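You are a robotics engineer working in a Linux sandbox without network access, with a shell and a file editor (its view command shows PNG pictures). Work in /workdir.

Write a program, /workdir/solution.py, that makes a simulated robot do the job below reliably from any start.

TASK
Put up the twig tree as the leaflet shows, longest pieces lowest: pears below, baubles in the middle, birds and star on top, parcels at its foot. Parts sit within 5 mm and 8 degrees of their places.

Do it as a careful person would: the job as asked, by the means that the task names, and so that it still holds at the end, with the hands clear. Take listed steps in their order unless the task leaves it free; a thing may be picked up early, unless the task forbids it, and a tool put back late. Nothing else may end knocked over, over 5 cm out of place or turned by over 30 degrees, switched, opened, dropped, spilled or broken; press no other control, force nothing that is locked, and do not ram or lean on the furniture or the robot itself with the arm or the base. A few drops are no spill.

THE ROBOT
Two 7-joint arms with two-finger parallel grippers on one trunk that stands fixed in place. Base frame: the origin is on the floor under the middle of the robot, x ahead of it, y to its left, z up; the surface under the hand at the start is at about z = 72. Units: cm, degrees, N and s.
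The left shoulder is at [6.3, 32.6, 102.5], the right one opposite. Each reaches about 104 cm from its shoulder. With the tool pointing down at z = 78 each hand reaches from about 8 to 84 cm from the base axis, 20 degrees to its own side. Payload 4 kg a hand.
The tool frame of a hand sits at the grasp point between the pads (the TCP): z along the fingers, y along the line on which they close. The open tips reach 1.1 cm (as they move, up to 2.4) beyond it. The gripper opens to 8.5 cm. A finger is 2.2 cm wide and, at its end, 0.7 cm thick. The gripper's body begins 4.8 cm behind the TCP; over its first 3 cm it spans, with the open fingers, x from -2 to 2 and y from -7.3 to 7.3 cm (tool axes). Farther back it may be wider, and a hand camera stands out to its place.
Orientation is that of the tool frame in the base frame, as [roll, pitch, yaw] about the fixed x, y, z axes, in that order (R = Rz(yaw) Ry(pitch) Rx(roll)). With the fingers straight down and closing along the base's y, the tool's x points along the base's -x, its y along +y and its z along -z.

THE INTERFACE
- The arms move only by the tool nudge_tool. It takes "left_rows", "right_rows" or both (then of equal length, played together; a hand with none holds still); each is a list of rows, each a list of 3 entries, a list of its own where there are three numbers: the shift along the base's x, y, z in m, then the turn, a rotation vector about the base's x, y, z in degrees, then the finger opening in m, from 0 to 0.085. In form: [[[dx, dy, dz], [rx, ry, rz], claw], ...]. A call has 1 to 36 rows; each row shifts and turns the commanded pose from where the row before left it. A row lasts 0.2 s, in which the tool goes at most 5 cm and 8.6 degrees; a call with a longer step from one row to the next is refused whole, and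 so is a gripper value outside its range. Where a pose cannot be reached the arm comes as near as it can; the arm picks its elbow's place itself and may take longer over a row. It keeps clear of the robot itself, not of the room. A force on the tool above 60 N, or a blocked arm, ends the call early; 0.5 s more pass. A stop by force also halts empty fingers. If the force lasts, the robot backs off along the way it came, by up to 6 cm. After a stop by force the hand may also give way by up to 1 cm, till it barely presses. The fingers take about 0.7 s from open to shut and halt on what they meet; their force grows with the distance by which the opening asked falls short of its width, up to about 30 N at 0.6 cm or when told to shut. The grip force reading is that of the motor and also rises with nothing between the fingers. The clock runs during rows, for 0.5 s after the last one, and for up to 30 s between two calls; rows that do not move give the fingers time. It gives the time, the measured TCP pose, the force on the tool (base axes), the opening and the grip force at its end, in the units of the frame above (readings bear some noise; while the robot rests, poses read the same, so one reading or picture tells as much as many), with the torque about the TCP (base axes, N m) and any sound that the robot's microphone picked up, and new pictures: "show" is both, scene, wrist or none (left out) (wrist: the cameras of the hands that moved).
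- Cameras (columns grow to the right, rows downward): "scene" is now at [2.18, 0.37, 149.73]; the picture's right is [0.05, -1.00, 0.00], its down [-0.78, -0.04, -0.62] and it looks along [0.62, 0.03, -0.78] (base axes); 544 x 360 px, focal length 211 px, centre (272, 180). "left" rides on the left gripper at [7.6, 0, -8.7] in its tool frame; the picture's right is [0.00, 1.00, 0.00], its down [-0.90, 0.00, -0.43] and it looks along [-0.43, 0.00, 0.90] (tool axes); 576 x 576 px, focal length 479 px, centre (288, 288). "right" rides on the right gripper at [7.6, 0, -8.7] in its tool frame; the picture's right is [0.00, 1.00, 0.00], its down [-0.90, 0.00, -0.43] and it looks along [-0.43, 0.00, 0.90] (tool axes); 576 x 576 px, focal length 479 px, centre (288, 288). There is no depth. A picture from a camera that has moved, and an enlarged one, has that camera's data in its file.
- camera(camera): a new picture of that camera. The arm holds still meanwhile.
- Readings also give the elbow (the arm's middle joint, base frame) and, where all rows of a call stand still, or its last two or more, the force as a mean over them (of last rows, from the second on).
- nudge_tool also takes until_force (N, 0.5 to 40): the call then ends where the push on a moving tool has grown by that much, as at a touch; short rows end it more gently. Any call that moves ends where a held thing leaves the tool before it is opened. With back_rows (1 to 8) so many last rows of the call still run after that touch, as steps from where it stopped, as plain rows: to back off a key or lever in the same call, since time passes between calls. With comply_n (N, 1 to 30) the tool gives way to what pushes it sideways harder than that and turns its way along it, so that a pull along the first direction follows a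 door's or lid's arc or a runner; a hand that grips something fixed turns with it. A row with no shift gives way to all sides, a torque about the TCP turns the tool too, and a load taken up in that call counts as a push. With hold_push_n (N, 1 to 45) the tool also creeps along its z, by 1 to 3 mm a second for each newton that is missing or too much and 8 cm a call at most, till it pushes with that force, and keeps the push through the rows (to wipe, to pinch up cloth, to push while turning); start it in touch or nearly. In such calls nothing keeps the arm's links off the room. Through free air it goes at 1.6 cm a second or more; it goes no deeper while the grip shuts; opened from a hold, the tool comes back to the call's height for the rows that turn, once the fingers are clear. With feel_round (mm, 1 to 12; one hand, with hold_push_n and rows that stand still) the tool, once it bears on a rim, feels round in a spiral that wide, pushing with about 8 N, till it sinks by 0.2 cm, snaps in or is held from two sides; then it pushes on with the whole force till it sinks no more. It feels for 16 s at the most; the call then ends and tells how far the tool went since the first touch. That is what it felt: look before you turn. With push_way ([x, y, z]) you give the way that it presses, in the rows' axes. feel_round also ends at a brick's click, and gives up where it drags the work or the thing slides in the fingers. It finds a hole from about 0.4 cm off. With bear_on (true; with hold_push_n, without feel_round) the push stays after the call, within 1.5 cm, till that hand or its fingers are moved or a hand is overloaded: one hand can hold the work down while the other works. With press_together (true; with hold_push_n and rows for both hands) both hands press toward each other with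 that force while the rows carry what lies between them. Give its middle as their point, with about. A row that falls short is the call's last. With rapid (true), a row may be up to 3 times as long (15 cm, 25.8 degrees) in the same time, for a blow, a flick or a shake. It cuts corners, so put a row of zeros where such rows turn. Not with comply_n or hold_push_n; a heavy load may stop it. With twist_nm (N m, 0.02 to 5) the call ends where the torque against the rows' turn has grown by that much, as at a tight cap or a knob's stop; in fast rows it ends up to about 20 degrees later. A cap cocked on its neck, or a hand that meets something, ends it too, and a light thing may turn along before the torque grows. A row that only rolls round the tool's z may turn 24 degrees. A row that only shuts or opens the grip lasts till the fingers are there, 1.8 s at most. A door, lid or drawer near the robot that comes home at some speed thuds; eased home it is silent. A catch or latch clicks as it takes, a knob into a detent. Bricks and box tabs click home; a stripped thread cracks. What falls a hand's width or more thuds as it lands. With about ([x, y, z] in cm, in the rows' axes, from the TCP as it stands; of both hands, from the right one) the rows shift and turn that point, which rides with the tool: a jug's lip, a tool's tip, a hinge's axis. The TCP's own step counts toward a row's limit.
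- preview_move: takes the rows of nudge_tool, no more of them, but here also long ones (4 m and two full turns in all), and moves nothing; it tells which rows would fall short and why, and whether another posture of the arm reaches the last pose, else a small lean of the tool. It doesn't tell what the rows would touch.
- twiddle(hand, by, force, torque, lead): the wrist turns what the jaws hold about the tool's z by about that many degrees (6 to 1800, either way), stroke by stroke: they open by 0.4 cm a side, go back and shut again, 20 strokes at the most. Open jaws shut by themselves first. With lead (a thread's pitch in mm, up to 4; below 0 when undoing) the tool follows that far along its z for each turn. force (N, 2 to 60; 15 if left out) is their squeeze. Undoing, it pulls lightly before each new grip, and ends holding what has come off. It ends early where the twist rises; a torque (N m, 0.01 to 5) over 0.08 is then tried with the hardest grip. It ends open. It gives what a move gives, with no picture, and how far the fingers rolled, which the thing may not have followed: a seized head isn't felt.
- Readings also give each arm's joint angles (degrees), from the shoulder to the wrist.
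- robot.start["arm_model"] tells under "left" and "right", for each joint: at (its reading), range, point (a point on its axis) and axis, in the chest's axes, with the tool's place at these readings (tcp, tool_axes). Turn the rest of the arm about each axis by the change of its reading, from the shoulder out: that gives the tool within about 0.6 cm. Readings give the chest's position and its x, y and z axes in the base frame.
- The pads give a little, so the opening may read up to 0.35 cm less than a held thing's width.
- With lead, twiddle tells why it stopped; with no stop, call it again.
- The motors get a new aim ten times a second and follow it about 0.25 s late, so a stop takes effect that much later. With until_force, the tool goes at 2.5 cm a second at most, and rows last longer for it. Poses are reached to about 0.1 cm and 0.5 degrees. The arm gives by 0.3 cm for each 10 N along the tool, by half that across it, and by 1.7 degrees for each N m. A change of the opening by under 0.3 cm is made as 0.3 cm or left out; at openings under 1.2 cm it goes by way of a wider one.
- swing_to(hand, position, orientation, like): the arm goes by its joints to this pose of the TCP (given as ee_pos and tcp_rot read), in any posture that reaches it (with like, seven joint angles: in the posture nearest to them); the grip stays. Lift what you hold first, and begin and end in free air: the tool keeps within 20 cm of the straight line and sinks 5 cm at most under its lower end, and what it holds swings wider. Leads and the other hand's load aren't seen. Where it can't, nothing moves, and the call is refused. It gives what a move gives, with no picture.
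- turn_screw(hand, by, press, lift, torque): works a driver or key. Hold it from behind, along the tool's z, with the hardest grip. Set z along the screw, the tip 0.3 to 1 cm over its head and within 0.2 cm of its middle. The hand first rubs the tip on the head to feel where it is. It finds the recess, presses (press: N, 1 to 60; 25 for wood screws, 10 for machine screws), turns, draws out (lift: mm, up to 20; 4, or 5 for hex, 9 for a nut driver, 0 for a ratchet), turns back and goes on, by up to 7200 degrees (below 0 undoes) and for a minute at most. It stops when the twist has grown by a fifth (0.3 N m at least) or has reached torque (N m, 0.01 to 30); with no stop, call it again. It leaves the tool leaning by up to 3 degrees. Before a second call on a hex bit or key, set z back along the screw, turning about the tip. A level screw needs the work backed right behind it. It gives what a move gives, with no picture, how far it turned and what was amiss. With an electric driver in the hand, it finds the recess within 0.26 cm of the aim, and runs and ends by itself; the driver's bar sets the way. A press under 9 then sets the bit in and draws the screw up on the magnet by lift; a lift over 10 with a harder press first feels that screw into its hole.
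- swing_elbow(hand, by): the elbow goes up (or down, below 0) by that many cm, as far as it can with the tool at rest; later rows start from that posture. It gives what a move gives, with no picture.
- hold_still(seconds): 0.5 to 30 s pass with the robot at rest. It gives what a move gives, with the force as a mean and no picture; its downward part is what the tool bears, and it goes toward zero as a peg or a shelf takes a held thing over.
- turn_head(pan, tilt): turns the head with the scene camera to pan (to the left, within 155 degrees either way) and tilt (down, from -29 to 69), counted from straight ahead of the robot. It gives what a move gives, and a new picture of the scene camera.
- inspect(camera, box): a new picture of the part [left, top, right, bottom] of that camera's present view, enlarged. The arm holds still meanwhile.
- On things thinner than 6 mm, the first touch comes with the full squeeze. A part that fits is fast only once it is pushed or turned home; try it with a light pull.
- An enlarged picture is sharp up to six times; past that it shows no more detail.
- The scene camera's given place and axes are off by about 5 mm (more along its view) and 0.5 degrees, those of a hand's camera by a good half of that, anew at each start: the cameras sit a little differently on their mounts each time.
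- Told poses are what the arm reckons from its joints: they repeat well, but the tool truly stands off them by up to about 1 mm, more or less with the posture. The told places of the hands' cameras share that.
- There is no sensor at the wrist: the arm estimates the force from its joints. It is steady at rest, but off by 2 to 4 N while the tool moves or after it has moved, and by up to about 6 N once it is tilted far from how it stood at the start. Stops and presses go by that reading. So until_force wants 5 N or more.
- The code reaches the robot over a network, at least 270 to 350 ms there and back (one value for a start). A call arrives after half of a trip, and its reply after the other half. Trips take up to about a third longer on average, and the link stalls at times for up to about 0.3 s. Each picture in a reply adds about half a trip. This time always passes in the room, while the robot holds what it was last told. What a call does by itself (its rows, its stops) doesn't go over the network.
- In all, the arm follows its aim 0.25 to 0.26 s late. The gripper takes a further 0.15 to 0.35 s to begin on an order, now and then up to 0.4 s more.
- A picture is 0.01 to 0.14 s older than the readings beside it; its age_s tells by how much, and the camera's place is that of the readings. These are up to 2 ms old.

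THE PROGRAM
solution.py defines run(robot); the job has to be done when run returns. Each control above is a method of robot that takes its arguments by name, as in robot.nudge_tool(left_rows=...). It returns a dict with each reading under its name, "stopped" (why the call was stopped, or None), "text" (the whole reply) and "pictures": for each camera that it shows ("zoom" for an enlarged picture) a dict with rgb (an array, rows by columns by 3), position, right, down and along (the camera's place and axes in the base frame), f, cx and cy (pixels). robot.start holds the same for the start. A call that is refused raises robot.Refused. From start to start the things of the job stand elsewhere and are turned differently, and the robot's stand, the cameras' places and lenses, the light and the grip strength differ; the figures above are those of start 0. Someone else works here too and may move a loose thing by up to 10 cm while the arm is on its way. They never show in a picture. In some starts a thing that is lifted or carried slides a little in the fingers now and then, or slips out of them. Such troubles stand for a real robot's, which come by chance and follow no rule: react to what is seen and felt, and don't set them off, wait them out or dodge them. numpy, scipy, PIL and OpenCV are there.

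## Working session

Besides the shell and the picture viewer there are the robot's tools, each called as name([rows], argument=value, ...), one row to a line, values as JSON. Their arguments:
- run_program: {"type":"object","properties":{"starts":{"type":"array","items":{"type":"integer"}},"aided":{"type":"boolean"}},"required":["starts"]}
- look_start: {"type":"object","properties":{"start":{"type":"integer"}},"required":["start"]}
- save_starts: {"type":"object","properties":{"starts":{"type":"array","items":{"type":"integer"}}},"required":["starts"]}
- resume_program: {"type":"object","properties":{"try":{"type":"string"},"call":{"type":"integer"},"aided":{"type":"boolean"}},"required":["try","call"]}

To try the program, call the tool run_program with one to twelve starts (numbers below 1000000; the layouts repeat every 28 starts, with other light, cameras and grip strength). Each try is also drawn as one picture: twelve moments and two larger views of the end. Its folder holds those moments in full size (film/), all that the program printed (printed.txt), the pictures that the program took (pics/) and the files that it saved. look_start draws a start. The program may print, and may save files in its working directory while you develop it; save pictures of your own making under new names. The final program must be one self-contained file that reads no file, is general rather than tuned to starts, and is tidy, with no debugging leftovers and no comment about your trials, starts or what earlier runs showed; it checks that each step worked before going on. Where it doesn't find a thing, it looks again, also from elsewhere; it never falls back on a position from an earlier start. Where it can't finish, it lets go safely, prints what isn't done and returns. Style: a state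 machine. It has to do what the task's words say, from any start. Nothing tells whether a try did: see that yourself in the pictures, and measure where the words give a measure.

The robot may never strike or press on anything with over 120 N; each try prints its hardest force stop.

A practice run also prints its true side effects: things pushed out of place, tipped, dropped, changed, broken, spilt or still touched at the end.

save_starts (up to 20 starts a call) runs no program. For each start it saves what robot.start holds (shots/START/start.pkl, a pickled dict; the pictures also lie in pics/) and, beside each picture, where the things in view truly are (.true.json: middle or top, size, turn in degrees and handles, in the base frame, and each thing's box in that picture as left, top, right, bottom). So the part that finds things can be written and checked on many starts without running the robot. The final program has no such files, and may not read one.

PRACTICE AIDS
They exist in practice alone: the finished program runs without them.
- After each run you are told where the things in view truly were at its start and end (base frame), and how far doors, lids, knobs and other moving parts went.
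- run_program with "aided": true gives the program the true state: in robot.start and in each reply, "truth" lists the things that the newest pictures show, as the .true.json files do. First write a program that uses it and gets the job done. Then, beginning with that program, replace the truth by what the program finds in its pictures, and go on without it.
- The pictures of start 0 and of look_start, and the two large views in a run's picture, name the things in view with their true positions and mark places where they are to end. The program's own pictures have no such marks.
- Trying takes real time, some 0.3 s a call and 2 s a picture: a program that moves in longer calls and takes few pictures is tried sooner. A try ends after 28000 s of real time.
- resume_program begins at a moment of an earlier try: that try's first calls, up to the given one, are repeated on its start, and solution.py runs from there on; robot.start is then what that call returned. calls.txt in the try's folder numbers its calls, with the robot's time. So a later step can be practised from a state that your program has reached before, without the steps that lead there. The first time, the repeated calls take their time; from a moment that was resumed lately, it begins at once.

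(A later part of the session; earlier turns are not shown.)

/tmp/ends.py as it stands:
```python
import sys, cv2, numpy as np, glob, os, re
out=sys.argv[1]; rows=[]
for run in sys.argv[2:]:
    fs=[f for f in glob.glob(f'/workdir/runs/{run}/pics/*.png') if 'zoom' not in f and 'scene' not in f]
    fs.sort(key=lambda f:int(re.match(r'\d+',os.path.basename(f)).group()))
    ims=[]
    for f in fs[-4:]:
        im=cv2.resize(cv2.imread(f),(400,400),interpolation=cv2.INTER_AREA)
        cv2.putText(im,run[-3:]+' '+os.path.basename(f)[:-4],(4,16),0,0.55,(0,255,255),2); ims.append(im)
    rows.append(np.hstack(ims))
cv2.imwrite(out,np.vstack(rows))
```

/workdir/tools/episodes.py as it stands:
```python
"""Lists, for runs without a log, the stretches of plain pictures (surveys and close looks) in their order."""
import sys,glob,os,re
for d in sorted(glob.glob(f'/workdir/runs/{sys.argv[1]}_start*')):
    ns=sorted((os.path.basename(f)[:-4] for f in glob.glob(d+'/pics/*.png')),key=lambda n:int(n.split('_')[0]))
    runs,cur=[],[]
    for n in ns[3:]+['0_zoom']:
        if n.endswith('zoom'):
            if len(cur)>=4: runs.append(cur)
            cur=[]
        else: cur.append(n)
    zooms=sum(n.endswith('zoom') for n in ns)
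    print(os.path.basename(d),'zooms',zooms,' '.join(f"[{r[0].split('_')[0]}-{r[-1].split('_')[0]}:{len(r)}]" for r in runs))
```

run_program(starts=[479,504,506,507,509,514,516,519,522,527,530,531])

```text
start 479: the program ran to its end; ended at 1597 s after 738 calls; force stops 0; side effects: none; picture: runs/041_start479/film.png
truly, at the start (base frame, cm): tree base middle [47.3, -8.0, 74.6], turned -3.0 degrees; tiny parcel middle [43.7, -24.0, 73.2], turned 123.0 degrees; tiny parcel middle [68.4, -53.2, 73.2], turned -160.0 degrees; tiny parcel middle [54.7, -34.9, 73.2], turned 168.0 degrees; long trunk piece middle [71.9, -25.5, 76.6], turned -90.0 degrees; long branch middle [54.6, 5.3, 73.1], turned -15.0 degrees; tree pear middle [69.3, -36.5, 73.9], turned -101.0 degrees; long branch middle [55.6, 26.3, 73.1], turned 94.0 degrees; tree pear middle [70.3, -45.0, 73.9], turned 135.0 degrees; medium trunk piece middle [51.2, -26.6, 75.3], turned -91.0 degrees; medium branch middle [77.1, 5.1, 72.9], turned 57.0 degrees; tree bauble middle [80.0, -31.5, 73.2], turned -86.0 degrees; medium branch middle [57.5, -14.4, 73.3], turned 83.0 degrees; tree bauble middle [85.8, -40.7, 73.2], turned -58.0 degrees; short trunk piece middle [72.8, -15.1, 74.6], turned -20.0 degrees; short branch middle [43.6, 2.6, 73.1], turned -70.0 degrees
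truly, at the end (base frame, cm): tree base middle [47.3, -8.0, 74.6], turned -3.0 degrees; tiny parcel middle [42.3, -10.7, 74.6], turned -3.0 degrees; tiny parcel middle [47.0, -13.5, 74.6], turned -3.0 degrees; tiny parcel middle [51.9, -11.3, 74.6], turned 177.0 degrees; long trunk piece middle [47.3, -8.0, 79.6], turned 177.0 degrees; long branch middle [41.2, -7.7, 84.8], turned 177.0 degrees; tree pear middle [37.2, -7.5, 88.6], turned -52.0 degrees; long branch middle [53.4, -8.4, 84.8], turned -3.0 degrees; tree pear middle [57.5, -8.6, 88.6], turned -95.0 degrees; medium trunk piece middle [47.3, -8.0, 85.3], turned -93.0 degrees; medium branch middle [47.6, -2.9, 89.9], turned 87.0 degrees; tree bauble middle [47.8, 0.1, 92.9], turned -93.0 degrees; medium branch middle [47.0, -13.2, 89.9], turned -93.0 degrees; tree bauble middle [46.9, -16.2, 92.9], turned -30.0 degrees; short trunk piece middle [47.3, -8.0, 89.6], turned -4.0 degrees; short branch middle [51.5, -8.3, 93.5], turned -4.0 degrees
The tree is up.

start 504: the program ran to its end; ended at 1294 s after 599 calls; force stops 0; side effects: none; picture: runs/041_start504/film.png
truly, at the start (base frame, cm): tree base middle [64.8, 12.7, 74.6], turned -92.0 degrees; tiny parcel middle [53.6, -21.6, 73.2], turned 170.0 degrees; tiny parcel middle [48.6, -27.9, 73.2], turned -141.0 degrees; tiny parcel middle [48.5, -0.5, 73.2], turned -41.0 degrees; long trunk piece middle [72.3, 2.7, 73.0], turned 25.0 degrees; long branch middle [57.8, 28.0, 73.1], turned -173.0 degrees; tree pear middle [68.6, -17.8, 73.9], turned 125.0 degrees; long branch middle [70.7, 53.4, 73.1], turned 63.0 degrees; tree pear middle [69.5, -23.4, 73.9], turned -37.0 degrees; medium trunk piece middle [58.8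, -5.7, 75.9], turned -86.0 degrees; medium branch middle [46.1, 14.8, 72.9], turned -110.0 degrees; tree bauble middle [85.5, -16.5, 73.2], turned -118.0 degrees; medium branch middle [83.6, 37.6, 73.3], turned -156.0 degrees; tree bauble middle [74.8, -17.3, 73.2], turned 82.0 degrees; short trunk piece middle [66.1, -5.1, 75.2], turned -86.0 degrees; short branch middle [67.4, 27.8, 73.1], turned -58.0 degrees
truly, at the end (base frame, cm): tree base middle [47.1, 12.7, 74.6], turned -91.0 degrees; tiny parcel middle [44.3, 17.5, 74.6], turned -92.0 degrees; tiny parcel middle [41.5, 12.8, 74.6], turned -1.0 degrees; tiny parcel middle [44.1, 7.9, 74.6], turned 89.0 degrees; long trunk piece middle [47.1, 12.7, 79.6], turned -91.0 degrees; long branch middle [47.0, 6.6, 84.8], turned -91.0 degrees; tree pear middle [47.2, 22.8, 88.6], turned 82.0 degrees; long branch middle [47.2, 18.8, 84.8], turned 89.0 degrees; tree pear middle [47.0, 2.6, 88.6], turned 100.0 degrees; medium trunk piece middle [47.1, 12.7, 85.3], turned 0.0 degrees; medium branch middle [42.0, 12.7, 89.9], turned 180.0 degrees; tree bauble middle [55.3, 12.7, 92.9], turned -50.0 degrees; medium branch middle [52.3, 12.6, 89.9], turned 0.0 degrees; tree bauble middle [39.0, 12.7, 92.9], turned 52.0 degrees; short trunk piece middle [47.1, 12.7, 89.6], turned -91.0 degrees; short branch middle [47.1, 8.5, 93.5], turned -91.0 degrees
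The tree is up.

start 506: the program ran to its end; ended at 1234 s after 575 calls; force stops 0; side effects: none; picture: runs/041_start506/film.png
truly, at the start (base frame, cm): tree base middle [58.3, -1.0, 74.6], turned -85.0 degrees; tiny parcel middle [48.6, -28.5, 73.2], turned -73.0 degrees; tiny parcel middle [37.8, -27.8, 73.2], turned 55.0 degrees; tiny parcel middle [54.2, -24.2, 73.2], turned -94.0 degrees; long trunk piece middle [66.7, -16.0, 76.6], turned -92.0 degrees; long branch middle [66.7, 15.0, 73.1], turned -74.0 degrees; tree pear middle [66.3, -22.8, 73.9], turned -27.0 degrees; long branch middle [42.4, 5.7, 73.1], turned 130.0 degrees; tree pear middle [63.6, -29.2, 73.9], turned 44.0 degrees; medium trunk piece middle [52.0, -15.5, 75.9], turned -92.0 degrees; medium branch middle [81.2, 33.2, 72.9], turned 9.0 degrees; tree bauble middle [71.4, -26.3, 73.2], turned -82.0 degrees; medium branch middle [58.5, 41.7, 73.3], turned 13.0 degrees; tree bauble middle [84.9, -29.5, 73.2], turned -51.0 degrees; short trunk piece middle [59.3, -15.7, 75.2], turned -92.0 degrees; short branch middle [43.0, -11.7, 73.1], turned 159.0 degrees
truly, at the end (base frame, cm): tree base middle [58.3, -1.0, 74.6], turned -85.0 degrees; tiny parcel middle [55.0, 3.5, 74.6], turned 4.0 degrees; tiny parcel middle [52.8, -1.4, 74.6], turned -85.0 degrees; tiny parcel middle [55.7, -6.1, 74.6], turned -175.0 degrees; long trunk piece middle [58.4, -1.0, 79.6], turned 95.0 degrees; long branch middle [57.9, 5.0, 84.8], turned 95.0 degrees; tree pear middle [57.6, 9.0, 88.6], turned 104.0 degrees; long branch middle [58.9, -7.1, 84.8], turned -85.0 degrees; tree pear middle [59.2, -11.1, 88.6], turned -46.0 degrees; medium trunk piece middle [58.4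, -1.0, 85.3], turned -175.0 degrees; medium branch middle [63.5, -0.6, 89.9], turned 5.0 degrees; tree bauble middle [50.2, -1.7, 92.9], turned 76.0 degrees; medium branch middle [53.2, -1.5, 89.9], turned -175.0 degrees; tree bauble middle [66.5, -0.3, 92.9], turned -37.0 degrees; short trunk piece middle [58.4, -1.0, 89.6], turned -85.0 degrees; short branch middle [58.0, 3.1, 93.5], turned 95.0 degrees
The tree is up.

start 507: the program ran to its end; ended at 1289 s after 581 calls; force stops 0; side effects: none; picture: runs/041_start507/film.png
truly, at the start (base frame, cm): tree base middle [47.3, -8.0, 74.6], turned -3.0 degrees; tiny parcel middle [43.7, -24.0, 73.2], turned 122.0 degrees; tiny parcel middle [68.4, -53.2, 73.2], turned -160.0 degrees; tiny parcel middle [54.7, -34.9, 73.2], turned 168.0 degrees; long trunk piece middle [71.9, -25.5, 76.6], turned -90.0 degrees; long branch middle [54.6, 5.3, 73.1], turned -15.0 degrees; tree pear middle [69.3, -36.5, 73.9], turned -101.0 degrees; long branch middle [55.6, 26.3, 73.1], turned 94.0 degrees; tree pear middle [70.3, -45.0, 73.9], turned 135.0 degrees; medium trunk piece middle [51.2, -26.7, 75.3], turned -91.0 degrees; medium branch middle [77.1, 5.1, 72.9], turned 57.0 degrees; tree bauble middle [80.0, -31.5, 73.2], turned -86.0 degrees; medium branch middle [57.5, -14.4, 73.3], turned 83.0 degrees; tree bauble middle [85.8, -40.8, 73.2], turned -58.0 degrees; short trunk piece middle [72.8, -15.1, 74.6], turned -20.0 degrees; short branch middle [43.6, 2.6, 73.1], turned -70.0 degrees
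truly, at the end (base frame, cm): tree base middle [47.3, -8.0, 74.6], turned -3.0 degrees; tiny parcel middle [42.3, -10.8, 74.6], turned 177.0 degrees; tiny parcel middle [47.0, -13.7, 74.6], turned 177.0 degrees; tiny parcel middle [51.9, -11.2, 74.6], turned 177.0 degrees; long trunk piece middle [47.3, -8.0, 79.6], turned 177.0 degrees; long branch middle [41.2, -7.7, 84.8], turned 177.0 degrees; tree pear middle [37.2, -7.5, 88.6], turned -81.0 degrees; long branch middle [53.4, -8.4, 84.8], turned -3.0 degrees; tree pear middle [57.4, -8.5, 88.6], turned -130.0 degrees; medium trunk piece middle [47.3, -8.0, 85.3], turned -93.0 degrees; medium branch middle [47.6, -2.9, 89.9], turned 87.0 degrees; tree bauble middle [47.7, 0.1, 92.9], turned -151.0 degrees; medium branch middle [47.0, -13.2, 89.9], turned -93.0 degrees; tree bauble middle [46.9, -16.2, 92.9], turned -36.0 degrees; short trunk piece middle [47.3, -8.1, 89.6], turned 177.0 degrees; short branch middle [43.1, -7.8, 93.5], turned 177.0 degrees
The tree is up.

start 509: the program ran to its end; ended at 1209 s after 554 calls; force stops 0; side effects: none; picture: runs/041_start509/film.png
truly, at the start (base frame, cm): tree base middle [67.9, 3.3, 74.6], turned 34.0 degrees; tiny parcel middle [39.2, -24.2, 73.2], turned -77.0 degrees; tiny parcel middle [48.4, -30.0, 73.2], turned -100.0 degrees; tiny parcel middle [52.7, -24.1, 73.2], turned -179.0 degrees; long trunk piece middle [72.3, -16.1, 76.6], turned -91.0 degrees; long branch middle [71.7, 34.4, 73.1], turned 78.0 degrees; tree pear middle [70.9, -26.6, 73.9], turned -154.0 degrees; long branch middle [65.3, 37.5, 73.1], turned -100.0 degrees; tree pear middle [74.9, -40.4, 73.9], turned -24.0 degrees; medium trunk piece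 middle [43.7, -10.4, 75.3], turned 62.0 degrees; medium branch middle [53.4, 2.5, 72.9], turned -98.0 degrees; tree bauble middle [76.3, -27.5, 73.2], turned -95.0 degrees; medium branch middle [79.7, 18.9, 73.0], turned -6.0 degrees; tree bauble middle [77.5, -34.5, 73.2], turned -71.0 degrees; short trunk piece middle [52.0, -9.2, 74.6], turned -179.0 degrees; short branch middle [82.8, 24.8, 73.3], turned -117.0 degrees
truly, at the end (base frame, cm): tree base middle [55.2, 3.4, 74.6], turned 37.0 degrees; tiny parcel middle [53.1, -1.8, 74.6], turned 127.0 degrees; tiny parcel middle [58.6, -1.0, 74.6], turned -143.0 degrees; tiny parcel middle [60.8, 3.9, 74.6], turned 37.0 degrees; long trunk piece middle [55.2, 3.4, 79.6], turned -143.0 degrees; long branch middle [60.1, 7.1, 84.8], turned 37.0 degrees; tree pear middle [63.2, 9.5, 88.6], turned 117.0 degrees; long branch middle [50.3, -0.3, 84.8], turned -143.0 degrees; tree pear middle [47.1, -2.7, 88.6], turned -83.0 degrees; medium trunk piece middle [55.2, 3.4, 85.3], turned 127.0 degrees; medium branch middle [58.3, -0.7, 89.9], turned -53.0 degrees; tree bauble middle [60.1, -3.2, 92.9], turned -140.0 degrees; medium branch middle [52.1, 7.5, 89.9], turned 127.0 degrees; tree bauble middle [50.3, 9.9, 92.9], turned 39.0 degrees; short trunk piece middle [55.2, 3.4, 89.6], turned -143.0 degrees; short branch middle [51.8, 0.9, 93.5], turned -143.0 degrees
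The tree is up.

start 514: the program ran to its end; ended at 1216 s after 565 calls; force stops 0; side effects: none; picture: runs/041_start514/film.png
truly, at the start (base frame, cm): tree base middle [61.3, 10.8, 74.6], turned -87.0 degrees; tiny parcel middle [55.0, -20.0, 73.2], turned -64.0 degrees; tiny parcel middle [50.2, -19.4, 73.2], turned 157.0 degrees; tiny parcel middle [44.3, -11.8, 73.2], turned -83.0 degrees; long trunk piece middle [60.9, -2.9, 76.6], turned -87.0 degrees; long branch middle [45.5, 17.3, 73.1], turned 45.0 degrees; tree pear middle [62.5, -14.5, 73.9], turned 157.0 degrees; long branch middle [34.1, 24.2, 73.1], turned 19.0 degrees; tree pear middle [66.6, -21.4, 73.9], turned -20.0 degrees; medium trunk piece middle [46.2, -3.6, 75.9], turned -87.0 degrees; medium branch middle [79.7, 37.7, 72.9], turned 120.0 degrees; tree bauble middle [69.4, -14.8, 73.2], turned -122.0 degrees; medium branch middle [56.5, 44.3, 72.9], turned -112.0 degrees; tree bauble middle [82.3, -21.0, 73.2], turned -80.0 degrees; short trunk piece middle [53.5, -3.2, 75.2], turned -87.0 degrees; short branch middle [71.0, 22.3, 73.1], turned -37.0 degrees
truly, at the end (base frame, cm): tree base middle [49.4, 10.6, 74.6], turned -88.0 degrees; tiny parcel middle [46.2, 15.2, 74.6], turned -88.0 degrees; tiny parcel middle [43.9, 10.4, 74.6], turned -178.0 degrees; tiny parcel middle [46.7, 5.7, 74.6], turned -88.0 degrees; long trunk piece middle [49.4, 10.6, 79.6], turned 92.0 degrees; long branch middle [49.7, 4.5, 84.8], turned -88.0 degrees; tree pear middle [49.0, 20.7, 88.6], turned 140.0 degrees; long branch middle [49.2, 16.7, 84.8], turned 92.0 degrees; tree pear middle [49.9, 0.5, 88.6], turned 114.0 degrees; medium trunk piece middle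 [49.4, 10.6, 85.3], turned -177.0 degrees; medium branch middle [44.3, 10.4, 89.9], turned -177.0 degrees; tree bauble middle [57.6, 11.0, 92.9], turned 26.0 degrees; medium branch middle [54.6, 10.9, 89.9], turned 3.0 degrees; tree bauble middle [41.3, 10.2, 92.9], turned -2.0 degrees; short trunk piece middle [49.4, 10.6, 89.6], turned -87.0 degrees; short branch middle [49.2, 14.8, 93.5], turned 93.0 degrees
The tree is up.

start 516: the program ran to its end; ended at 1260 s after 588 calls; force stops 0; side effects: none; picture: runs/041_start516/film.png
truly, at the start (base frame, cm): tree base middle [58.4, 5.7, 74.6], turned -92.0 degrees; tiny parcel middle [31.8, -17.1, 73.2], turned 29.0 degrees; tiny parcel middle [42.2, -33.9, 73.2], turned -89.0 degrees; tiny parcel middle [37.4, -8.3, 73.2], turned 124.0 degrees; long trunk piece middle [66.0, -14.7, 76.0], turned 176.0 degrees; long branch middle [58.6, 36.6, 74.4], turned -129.0 degrees; tree pear middle [58.5, -23.5, 73.9], turned -95.0 degrees; long branch middle [49.4, 34.7, 74.4], turned -105.0 degrees; tree pear middle [67.5, -31.0, 73.9], turned 20.0 degrees; medium trunk piece middle [43.4, -1.4, 75.3], turned 12.0 degrees; medium branch middle [36.7, 4.5, 73.3], turned -132.0 degrees; tree bauble middle [76.8, -20.6, 73.2], turned -91.0 degrees; medium branch middle [74.1, 28.6, 72.9], turned -22.0 degrees; tree bauble middle [69.7, -23.1, 73.2], turned -100.0 degrees; short trunk piece middle [59.5, -10.5, 75.2], turned -90.0 degrees; short branch middle [68.6, 17.6, 73.1], turned -38.0 degrees
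truly, at the end (base frame, cm): tree base middle [55.1, 4.3, 74.6], turned -89.0 degrees; tiny parcel middle [52.0, 9.1, 74.6], turned 90.0 degrees; tiny parcel middle [49.5, 4.3, 74.6], turned 91.0 degrees; tiny parcel middle [52.2, -0.6, 74.6], turned -179.0 degrees; long trunk piece middle [55.1, 4.3, 79.6], turned 91.0 degrees; long branch middle [55.0, 10.4, 84.8], turned 91.0 degrees; tree pear middle [54.9, 14.4, 88.6], turned -89.0 degrees; long branch middle [55.2, -1.8, 84.8], turned -89.0 degrees; tree pear middle [55.2, -5.8, 88.6], turned -80.0 degrees; medium trunk piece middle [55.1, 4.3, 85.3], turned 1.0 degrees; medium branch middle [60.2, 4.4, 89.9], turned 1.0 degrees; tree bauble middle [63.2, 4.5, 92.9], turned -59.0 degrees; medium branch middle [49.9, 4.2, 89.9], turned -179.0 degrees; tree bauble middle [46.9, 4.1, 92.9], turned 56.0 degrees; short trunk piece middle [55.1, 4.3, 89.6], turned -88.0 degrees; short branch middle [55.2, 0.1, 93.5], turned -88.0 degrees
The tree is up.

start 519: the program ran to its end; ended at 1311 s after 591 calls; force stops 0; side effects: none; picture: runs/041_start519/film.png
truly, at the start (base frame, cm): tree base middle [60.9, 8.6, 74.6], turned 68.0 degrees; tiny parcel middle [45.7, -17.4, 73.2], turned -43.0 degrees; tiny parcel middle [37.6, -28.5, 73.2], turned 39.0 degrees; tiny parcel middle [42.3, -5.9, 73.2], turned -69.0 degrees; long trunk piece middle [68.6, -15.0, 76.0], turned 174.0 degrees; long branch middle [58.3, 43.8, 73.1], turned 146.0 degrees; tree pear middle [66.2, -24.1, 73.9], turned 129.0 degrees; long branch middle [44.9, 16.3, 73.1], turned 83.0 degrees; tree pear middle [71.8, -32.4, 73.9], turned 19.0 degrees; medium trunk piece middle [36.2, -7.9, 75.3],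 turned -133.0 degrees; medium branch middle [71.4, 37.5, 73.3], turned 170.0 degrees; tree bauble middle [75.4, -20.2, 73.2], turned -96.0 degrees; medium branch middle [55.9, 28.4, 75.0], turned -8.0 degrees; tree bauble middle [75.4, -26.6, 73.2], turned -100.0 degrees; short trunk piece middle [58.3, -10.2, 75.2], turned -89.0 degrees; short branch middle [74.6, -2.5, 73.1], turned -59.0 degrees
truly, at the end (base frame, cm): tree base middle [55.5, 5.0, 74.6], turned 74.0 degrees; tiny parcel middle [57.1, -0.5, 74.6], turned 74.0 degrees; tiny parcel middle [61.0, 3.5, 74.6], turned 74.0 degrees; tiny parcel middle [59.7, 8.7, 74.6], turned 164.0 degrees; long trunk piece middle [55.5, 5.0, 79.6], turned -106.0 degrees; long branch middle [57.2, 10.8, 84.8], turned 74.0 degrees; tree pear middle [58.3, 14.7, 88.6], turned 112.0 degrees; long branch middle [53.8, -0.9, 84.8], turned -106.0 degrees; tree pear middle [52.7, -4.7, 88.6], turned 88.0 degrees; medium trunk piece middle [55.5, 5.0, 85.3], turned -16.0 degrees; medium branch middle [50.6, 6.4, 89.9], turned 164.0 degrees; tree bauble middle [47.6, 7.1, 92.9], turned -43.0 degrees; medium branch middle [60.5, 3.6, 89.9], turned -16.0 degrees; tree bauble middle [63.4, 2.8, 92.9], turned -89.0 degrees; short trunk piece middle [55.5, 5.0, 89.6], turned -106.0 degrees; short branch middle [54.4, 0.9, 93.5], turned -106.0 degrees
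The tree is up.

start 522: the program ran to its end; ended at 1353 s after 628 calls; force stops 0; side effects: none; picture: runs/041_start522/film.png
truly, at the start (base frame, cm): tree base middle [72.9, -8.6, 74.6], turned -180.0 degrees; tiny parcel middle [43.2, -29.6, 73.2], turned 162.0 degrees; tiny parcel middle [45.3, -50.2, 73.2], turned 129.0 degrees; tiny parcel middle [46.7, -23.0, 73.2], turned 121.0 degrees; long trunk piece middle [71.2, -22.7, 76.6], turned -84.0 degrees; long branch middle [72.8, 5.7, 73.1], turned 179.0 degrees; tree pear middle [73.5, -37.8, 73.9], turned -89.0 degrees; long branch middle [63.8, 28.0, 73.1], turned 20.0 degrees; tree pear middle [70.4, -52.2, 73.9], turned 26.0 degrees; medium trunk piece middle [56.6, -24.1, 75.9], turned -84.0 degrees; medium branch middle [87.1, 19.2, 73.3], turned -27.0 degrees; medium branch middle [52.8, 0.5, 72.9], turned -21.0 degrees; tree bauble middle [68.5, -30.8, 73.2], turned -104.0 degrees; short trunk piece middle [63.9, -23.4, 75.2], turned -84.0 degrees; short branch middle [55.2, -15.4, 73.1], turned -116.0 degrees; tree bird middle [58.3, -32.8, 73.4], turned -94.0 degrees
truly, at the end (base frame, cm): tree base middle [51.5, -0.8, 74.6], turned 179.0 degrees; tiny parcel middle [56.3, 2.2, 74.6], turned 89.0 degrees; tiny parcel middle [51.6, 4.8, 74.6], turned 89.0 degrees; tiny parcel middle [46.8, 2.3, 74.6], turned -91.0 degrees; long trunk piece middle [51.5, -0.8, 79.6], turned -1.0 degrees; long branch middle [45.4, -0.7, 84.8], turned 179.0 degrees; tree pear middle [41.4, -0.6, 88.6], turned -170.0 degrees; long branch middle [57.6, -0.9, 84.8], turned -1.0 degrees; tree pear middle [61.6, -1.0, 88.6], turned -1.0 degrees; medium trunk piece middle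 [51.5, -0.8, 85.3], turned -91.0 degrees; medium branch middle [51.5, 4.3, 89.9], turned 89.0 degrees; tree bauble middle [51.6, 7.3, 92.9], turned 65.0 degrees; medium branch middle [51.4, -6.0, 89.9], turned -91.0 degrees; tree bauble middle [51.4, -9.0, 92.9], turned -163.0 degrees; short trunk piece middle [51.5, -0.8, 89.6], turned 179.0 degrees; short branch middle [55.7, -0.8, 93.5], turned -1.0 degrees
The tree is up.

start 527: the program ran to its end; ended at 1331 s after 615 calls; force stops 0; side effects: none; picture: runs/041_start527/film.png
truly, at the start (base frame, cm): tree base middle [63.0, 1.9, 74.6], turned -89.0 degrees; tiny parcel middle [40.1, -23.4, 73.2], turned 66.0 degrees; tiny parcel middle [45.3, -29.0, 73.2], turned -143.0 degrees; tiny parcel middle [38.0, -17.6, 73.2], turned -76.0 degrees; long trunk piece middle [64.8, -23.4, 73.0], turned 9.0 degrees; long branch middle [85.7, 31.9, 73.1], turned 55.0 degrees; tree pear middle [72.4, -30.6, 73.0], turned -3.0 degrees; long branch middle [44.7, 29.9, 73.1], turned 135.0 degrees; tree pear middle [64.5, -40.2, 73.9], turned -77.0 degrees; medium trunk piece middle [39.7, -7.1, 75.3], turned -18.0 degrees; medium branch middle [76.7, 21.1, 73.1], turned 118.0 degrees; tree bauble middle [78.5, -27.2, 73.2], turned -69.0 degrees; medium branch middle [57.4, 43.1, 72.9], turned 42.0 degrees; tree bauble middle [56.4, -27.5, 73.2], turned 32.0 degrees; short trunk piece middle [59.6, -12.7, 75.2], turned -98.0 degrees; short branch middle [39.7, 8.7, 73.1], turned 33.0 degrees
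truly, at the end (base frame, cm): tree base middle [55.4, 3.7, 74.6], turned -90.0 degrees; tiny parcel middle [52.4, 8.4, 74.6], turned 180.0 degrees; tiny parcel middle [49.8, 3.7, 74.6], turned 90.0 degrees; tiny parcel middle [52.5, -1.1, 74.6], turned -89.0 degrees; long trunk piece middle [55.4, 3.7, 79.6], turned -90.0 degrees; long branch middle [55.4, 9.8, 84.8], turned 90.0 degrees; tree pear middle [55.3, 13.8, 88.6], turned 0.0 degrees; long branch middle [55.4, -2.4, 84.8], turned -90.0 degrees; tree pear middle [55.4, -6.4, 88.6], turned 73.0 degrees; medium trunk piece middle [55.4, 3.7, 85.3], turned -180.0 degrees; medium branch middle [50.2, 3.7, 89.9], turned -180.0 degrees; tree bauble middle [47.2, 3.7, 92.9], turned 14.0 degrees; medium branch middle [60.5, 3.7, 89.9], turned 0.0 degrees; tree bauble middle [63.6, 3.8, 92.9], turned 176.0 degrees; short trunk piece middle [55.4, 3.7, 89.6], turned -90.0 degrees; short branch middle [55.4, -0.5, 93.5], turned -90.0 degrees
The tree is up.

start 530: the program ran to its end; ended at 1413 s after 619 calls; force stops 0; side effects: none; picture: runs/041_start530/film.png
truly, at the start (base frame, cm): tree base middle [59.2, -0.8, 74.6], turned 54.0 degrees; tiny parcel middle [52.1, -31.6, 73.2], turned -133.0 degrees; tiny parcel middle [58.8, -33.8, 73.2], turned 108.0 degrees; tiny parcel middle [46.8, -23.9, 73.2], turned 8.0 degrees; long trunk piece middle [68.5, -15.6, 76.0], turned 14.0 degrees; long branch middle [60.5, 12.8, 72.9], turned 165.0 degrees; tree pear middle [64.9, -30.0, 73.9], turned 175.0 degrees; long branch middle [40.3, 25.8, 73.1], turned 157.0 degrees; tree pear middle [69.5, -41.8, 73.9], turned 130.0 degrees; medium trunk piece middle [42.6, -12.6, 75.3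], turned 57.0 degrees; medium branch middle [42.1, 1.5, 72.9], turned -138.0 degrees; tree bauble middle [78.7, -29.5, 73.2], turned -64.0 degrees; medium branch middle [79.9, 28.8, 73.3], turned -135.0 degrees; tree bauble middle [83.3, -37.3, 73.2], turned -85.0 degrees; short trunk piece middle [59.5, -20.5, 75.2], turned -90.0 degrees; short branch middle [63.9, 25.0, 73.1], turned 27.0 degrees
truly, at the end (base frame, cm): tree base middle [59.2, -0.8, 74.6], turned 54.0 degrees; tiny parcel middle [58.8, -6.4, 74.6], turned 143.0 degrees; tiny parcel middle [63.7, -4.1, 74.6], turned -37.0 degrees; tiny parcel middle [64.5, 1.3, 74.6], turned 54.0 degrees; long trunk piece middle [59.2, -0.8, 79.6], turned 53.0 degrees; long branch middle [62.8, 4.1, 84.8], turned 53.0 degrees; tree pear middle [65.3, 7.3, 88.6], turned 146.0 degrees; long branch middle [55.6, -5.7, 84.8], turned -127.0 degrees; tree pear middle [53.2, -8.9, 88.6], turned -179.0 degrees; medium trunk piece middle [59.2, -0.8, 85.3], turned 144.0 degrees; medium branch middle [63.3, -3.8, 89.9], turned -36.0 degrees; tree bauble middle [65.8, -5.6, 92.9], turned -41.0 degrees; medium branch middle [55.1, 2.3, 89.9], turned 144.0 degrees; tree bauble middle [52.7, 4.1, 92.9], turned -4.0 degrees; short trunk piece middle [59.2, -0.8, 89.6], turned -126.0 degrees; short branch middle [56.7, -4.2, 93.5], turned -126.0 degrees
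The tree is up.

start 531: the program ran to its end; ended at 1135 s after 533 calls; force stops 0; side effects: none; picture: runs/041_start531/film.png
truly, at the start (base frame, cm): tree base middle [63.5, -6.8, 74.6], turned -177.0 degrees; tiny parcel middle [48.0, -27.2, 73.2], turned 112.0 degrees; tiny parcel middle [47.8, -36.5, 73.2], turned -14.0 degrees; tiny parcel middle [33.6, -18.6, 73.2], turned -47.0 degrees; long trunk piece middle [66.9, -20.5, 76.6], turned -90.0 degrees; long branch middle [51.8, 33.0, 73.1], turned 146.0 degrees; tree pear middle [63.9, -29.9, 73.9], turned -38.0 degrees; long branch middle [74.8, 32.4, 73.1], turned -108.0 degrees; tree pear middle [54.8, -35.1, 73.9], turned -147.0 degrees; medium trunk piece middle [41.4, -17.5, 75.3], turned -164.0 degrees; medium branch middle [67.8, 10.8, 72.9], turned 12.0 degrees; tree bauble middle [75.3, -29.0, 73.2], turned 166.0 degrees; medium branch middle [50.8, 11.6, 73.3], turned -10.0 degrees; tree bauble middle [73.9, -39.5, 73.2], turned 119.0 degrees; short trunk piece middle [59.5, -20.5, 75.2], turned -90.0 degrees; short branch middle [50.6, -12.3, 73.1], turned -3.0 degrees
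truly, at the end (base frame, cm): tree base middle [58.3, -1.6, 74.6], turned 180.0 degrees; tiny parcel middle [63.1, 1.5, 74.6], turned 180.0 degrees; tiny parcel middle [58.3, 4.0, 74.6], turned 89.0 degrees; tiny parcel middle [53.5, 1.4, 74.6], turned 89.0 degrees; long trunk piece middle [58.3, -1.6, 79.6], turned 0.0 degrees; long branch middle [64.4, -1.6, 84.8], turned 0.0 degrees; tree pear middle [68.4, -1.6, 88.6], turned -129.0 degrees; long branch middle [52.2, -1.6, 84.8], turned 180.0 degrees; tree pear middle [48.2, -1.5, 88.6], turned 0.0 degrees; medium trunk piece middle [58.3, -1.6, 85.3], turned 90.0 degrees; medium branch middle [58.3, -6.7, 89.9], turned -90.0 degrees; tree bauble middle [58.3, -9.7, 92.9], turned 167.0 degrees; medium branch middle [58.3, 3.6, 89.9], turned 90.0 degrees; tree bauble middle [58.3, 6.6, 92.9], turned 74.0 degrees; short trunk piece middle [58.3, -1.6, 89.6], turned -180.0 degrees; short branch middle [54.1, -1.6, 93.5], turned -180.0 degrees
The tree is up.
```

```bash
cd /workdir; python3 tools/episodes.py 041; sed -i 's/(400,400)/(300,300)/' /tmp/ends.py; python3 /tmp/ends.py /tmp/e1.png 041_start479 041_start504 041_start506 041_start507 041_start509 041_start514; python3 /tmp/ends.py /tmp/e2.png 041_start516 041_start519 041_start522 041_start527 041_start530 041_start531; sed -n 580,623p solution.py; cat tools/endviews.py
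```

```text
041_start479 zooms 113 [006-127:40] [144-215:32] [498-516:8] [703-709:4] [782-791:4]
041_start504 zooms 94 [005-113:36] [642-648:4]
041_start506 zooms 88 [005-118:36] [486-492:4] [614-623:4]
041_start507 zooms 83 [006-118:36] [363-380:8] [419-425:4] [620-628:4]
041_start509 zooms 85 [005-111:36] [321-329:4] [594-603:4]
041_start514 zooms 83 [005-142:41] [329-336:4] [607-615:4]
041_start516 zooms 84 [005-130:38] [364-372:4] [630-638:4]
041_start519 zooms 91 [005-116:36] [331-338:4] [509-515:4] [637-643:4]
041_start522 zooms 89 [006-175:60] [207-228:6] [674-681:4]
041_start527 zooms 92 [005-111:36] [280-286:4] [479-487:4] [536-543:4] [660-667:4]
041_start530 zooms 96 [005-118:36] [214-220:4] [491-497:4] [663-671:4]
041_start531 zooms 81 [005-124:38] [575-582:4]


class Step:
    """A place for a part, `offset` from the part of its parent step; the joint is `depth` deep.
    Steps of the same stage may be taken in any order. `part` is the thing that sits there."""

    def __init__(self, stage, kind, parent=None, offset=None, depth=0.0):
        self.stage, self.kind, self.parent, self.offset, self.depth = stage, kind, parent, offset, depth
        self.part, self.sound = None, True

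    @property
    def place(self):
        return levelled((self.parent.part.pose if self.parent.part else self.parent.place) @ self.offset)

    @property
    def hover(self):
        return shifted(self.place, (self.depth + 0.6) * EZ)

    def takes(self, place):
        """Whether a part at this pose sits in its place. A round ornament whose middle is right is on its spike."""
        middle = pose(self.kind.shape.centre * EZ)
        off, askew = gap(self.kind.like(place, self.place) @ middle, self.place @ middle)
        return off < 0.42 and (askew < 6 or not self.kind.folds)


def leaflet_steps():
    """The base, the parcels, three levels of trunk and branches, the star, and then the ornaments."""
    trunk, offset = Step(1, BASE), pose((0, 0, 5.2))
    steps = [trunk] + [Step(2, kind, trunk, pose((x, y, 1.4)), 0.6) for kind, (x, y) in zip(PARCELS, RECESSES)]
    for level, (height, length) in enumerate(zip(TRUNK_HEIGHTS.values(), BRANCH_LENGTHS.values())):
        trunk, offset = Step(3 + 2 * level, TRUNKS[level], trunk, offset, 1.6), yawed(90, (0, 0, height))
        steps.append(trunk)
        for yaw in (0, 180):
            branch = Step(4 + 2 * level, BRANCHES[level], trunk, yawed(yaw) @ pose((2, 0, height)), 1.8)
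            steps += [branch, Step(10 + level, ORNAMENTS[level], branch, pose((length, 0, 3.3)), 1.1)]
    steps.append(Step(9, STAR, trunk, pose((0, 0, TRUNK_HEIGHTS["short"])), 1.6))
    return sorted(steps, key=lambda step: step.stage)


# ---------------------------------------------------------------------------
# Pictures, and fitting shapes to the edges in them.
# ---------------------------------------------------------------------------

FREE, UPRIGHT, FIXED = (2, 2, 2, 30, 30, 30), (2, 2, 0.05, 0.2, 0.2, 30), (0.001,) * 6
"""sheet of the last inspection pictures of runs, and the worst offsets"""
exec(open('/workdir/tools/load.py').read()); import re
ims=[];lab=[]
for d in sys.argv[1:]:
    R=[r[2] for r in records(d) if r[0]=='view'][-4:]
    for r in R:
        v=mkview(r); im=(255*(v.rgb/255.)**0.8).astype(np.uint8); ims.append(cv2.resize(im,(300,300),interpolation=cv2.INTER_AREA)); lab.append(d)
    L=[l for l in open(f'/workdir/runs/{d}/out.txt') if '] INSPECT' in l][-19:]
    E=np.array([[float(x) for x in re.findall(r'-?\d+\.\d*',l[l.rindex('['):])] for l in L])
    print(d,len(L),'unconfirmed',sum('True' not in l for l in L),'worst off %.2f askew %.1f'%(np.linalg.norm(E[:,:3],axis=1).max(),np.linalg.norm(E[:,3:],axis=1).max()))
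sheet(ims,4,labels=lab)
```

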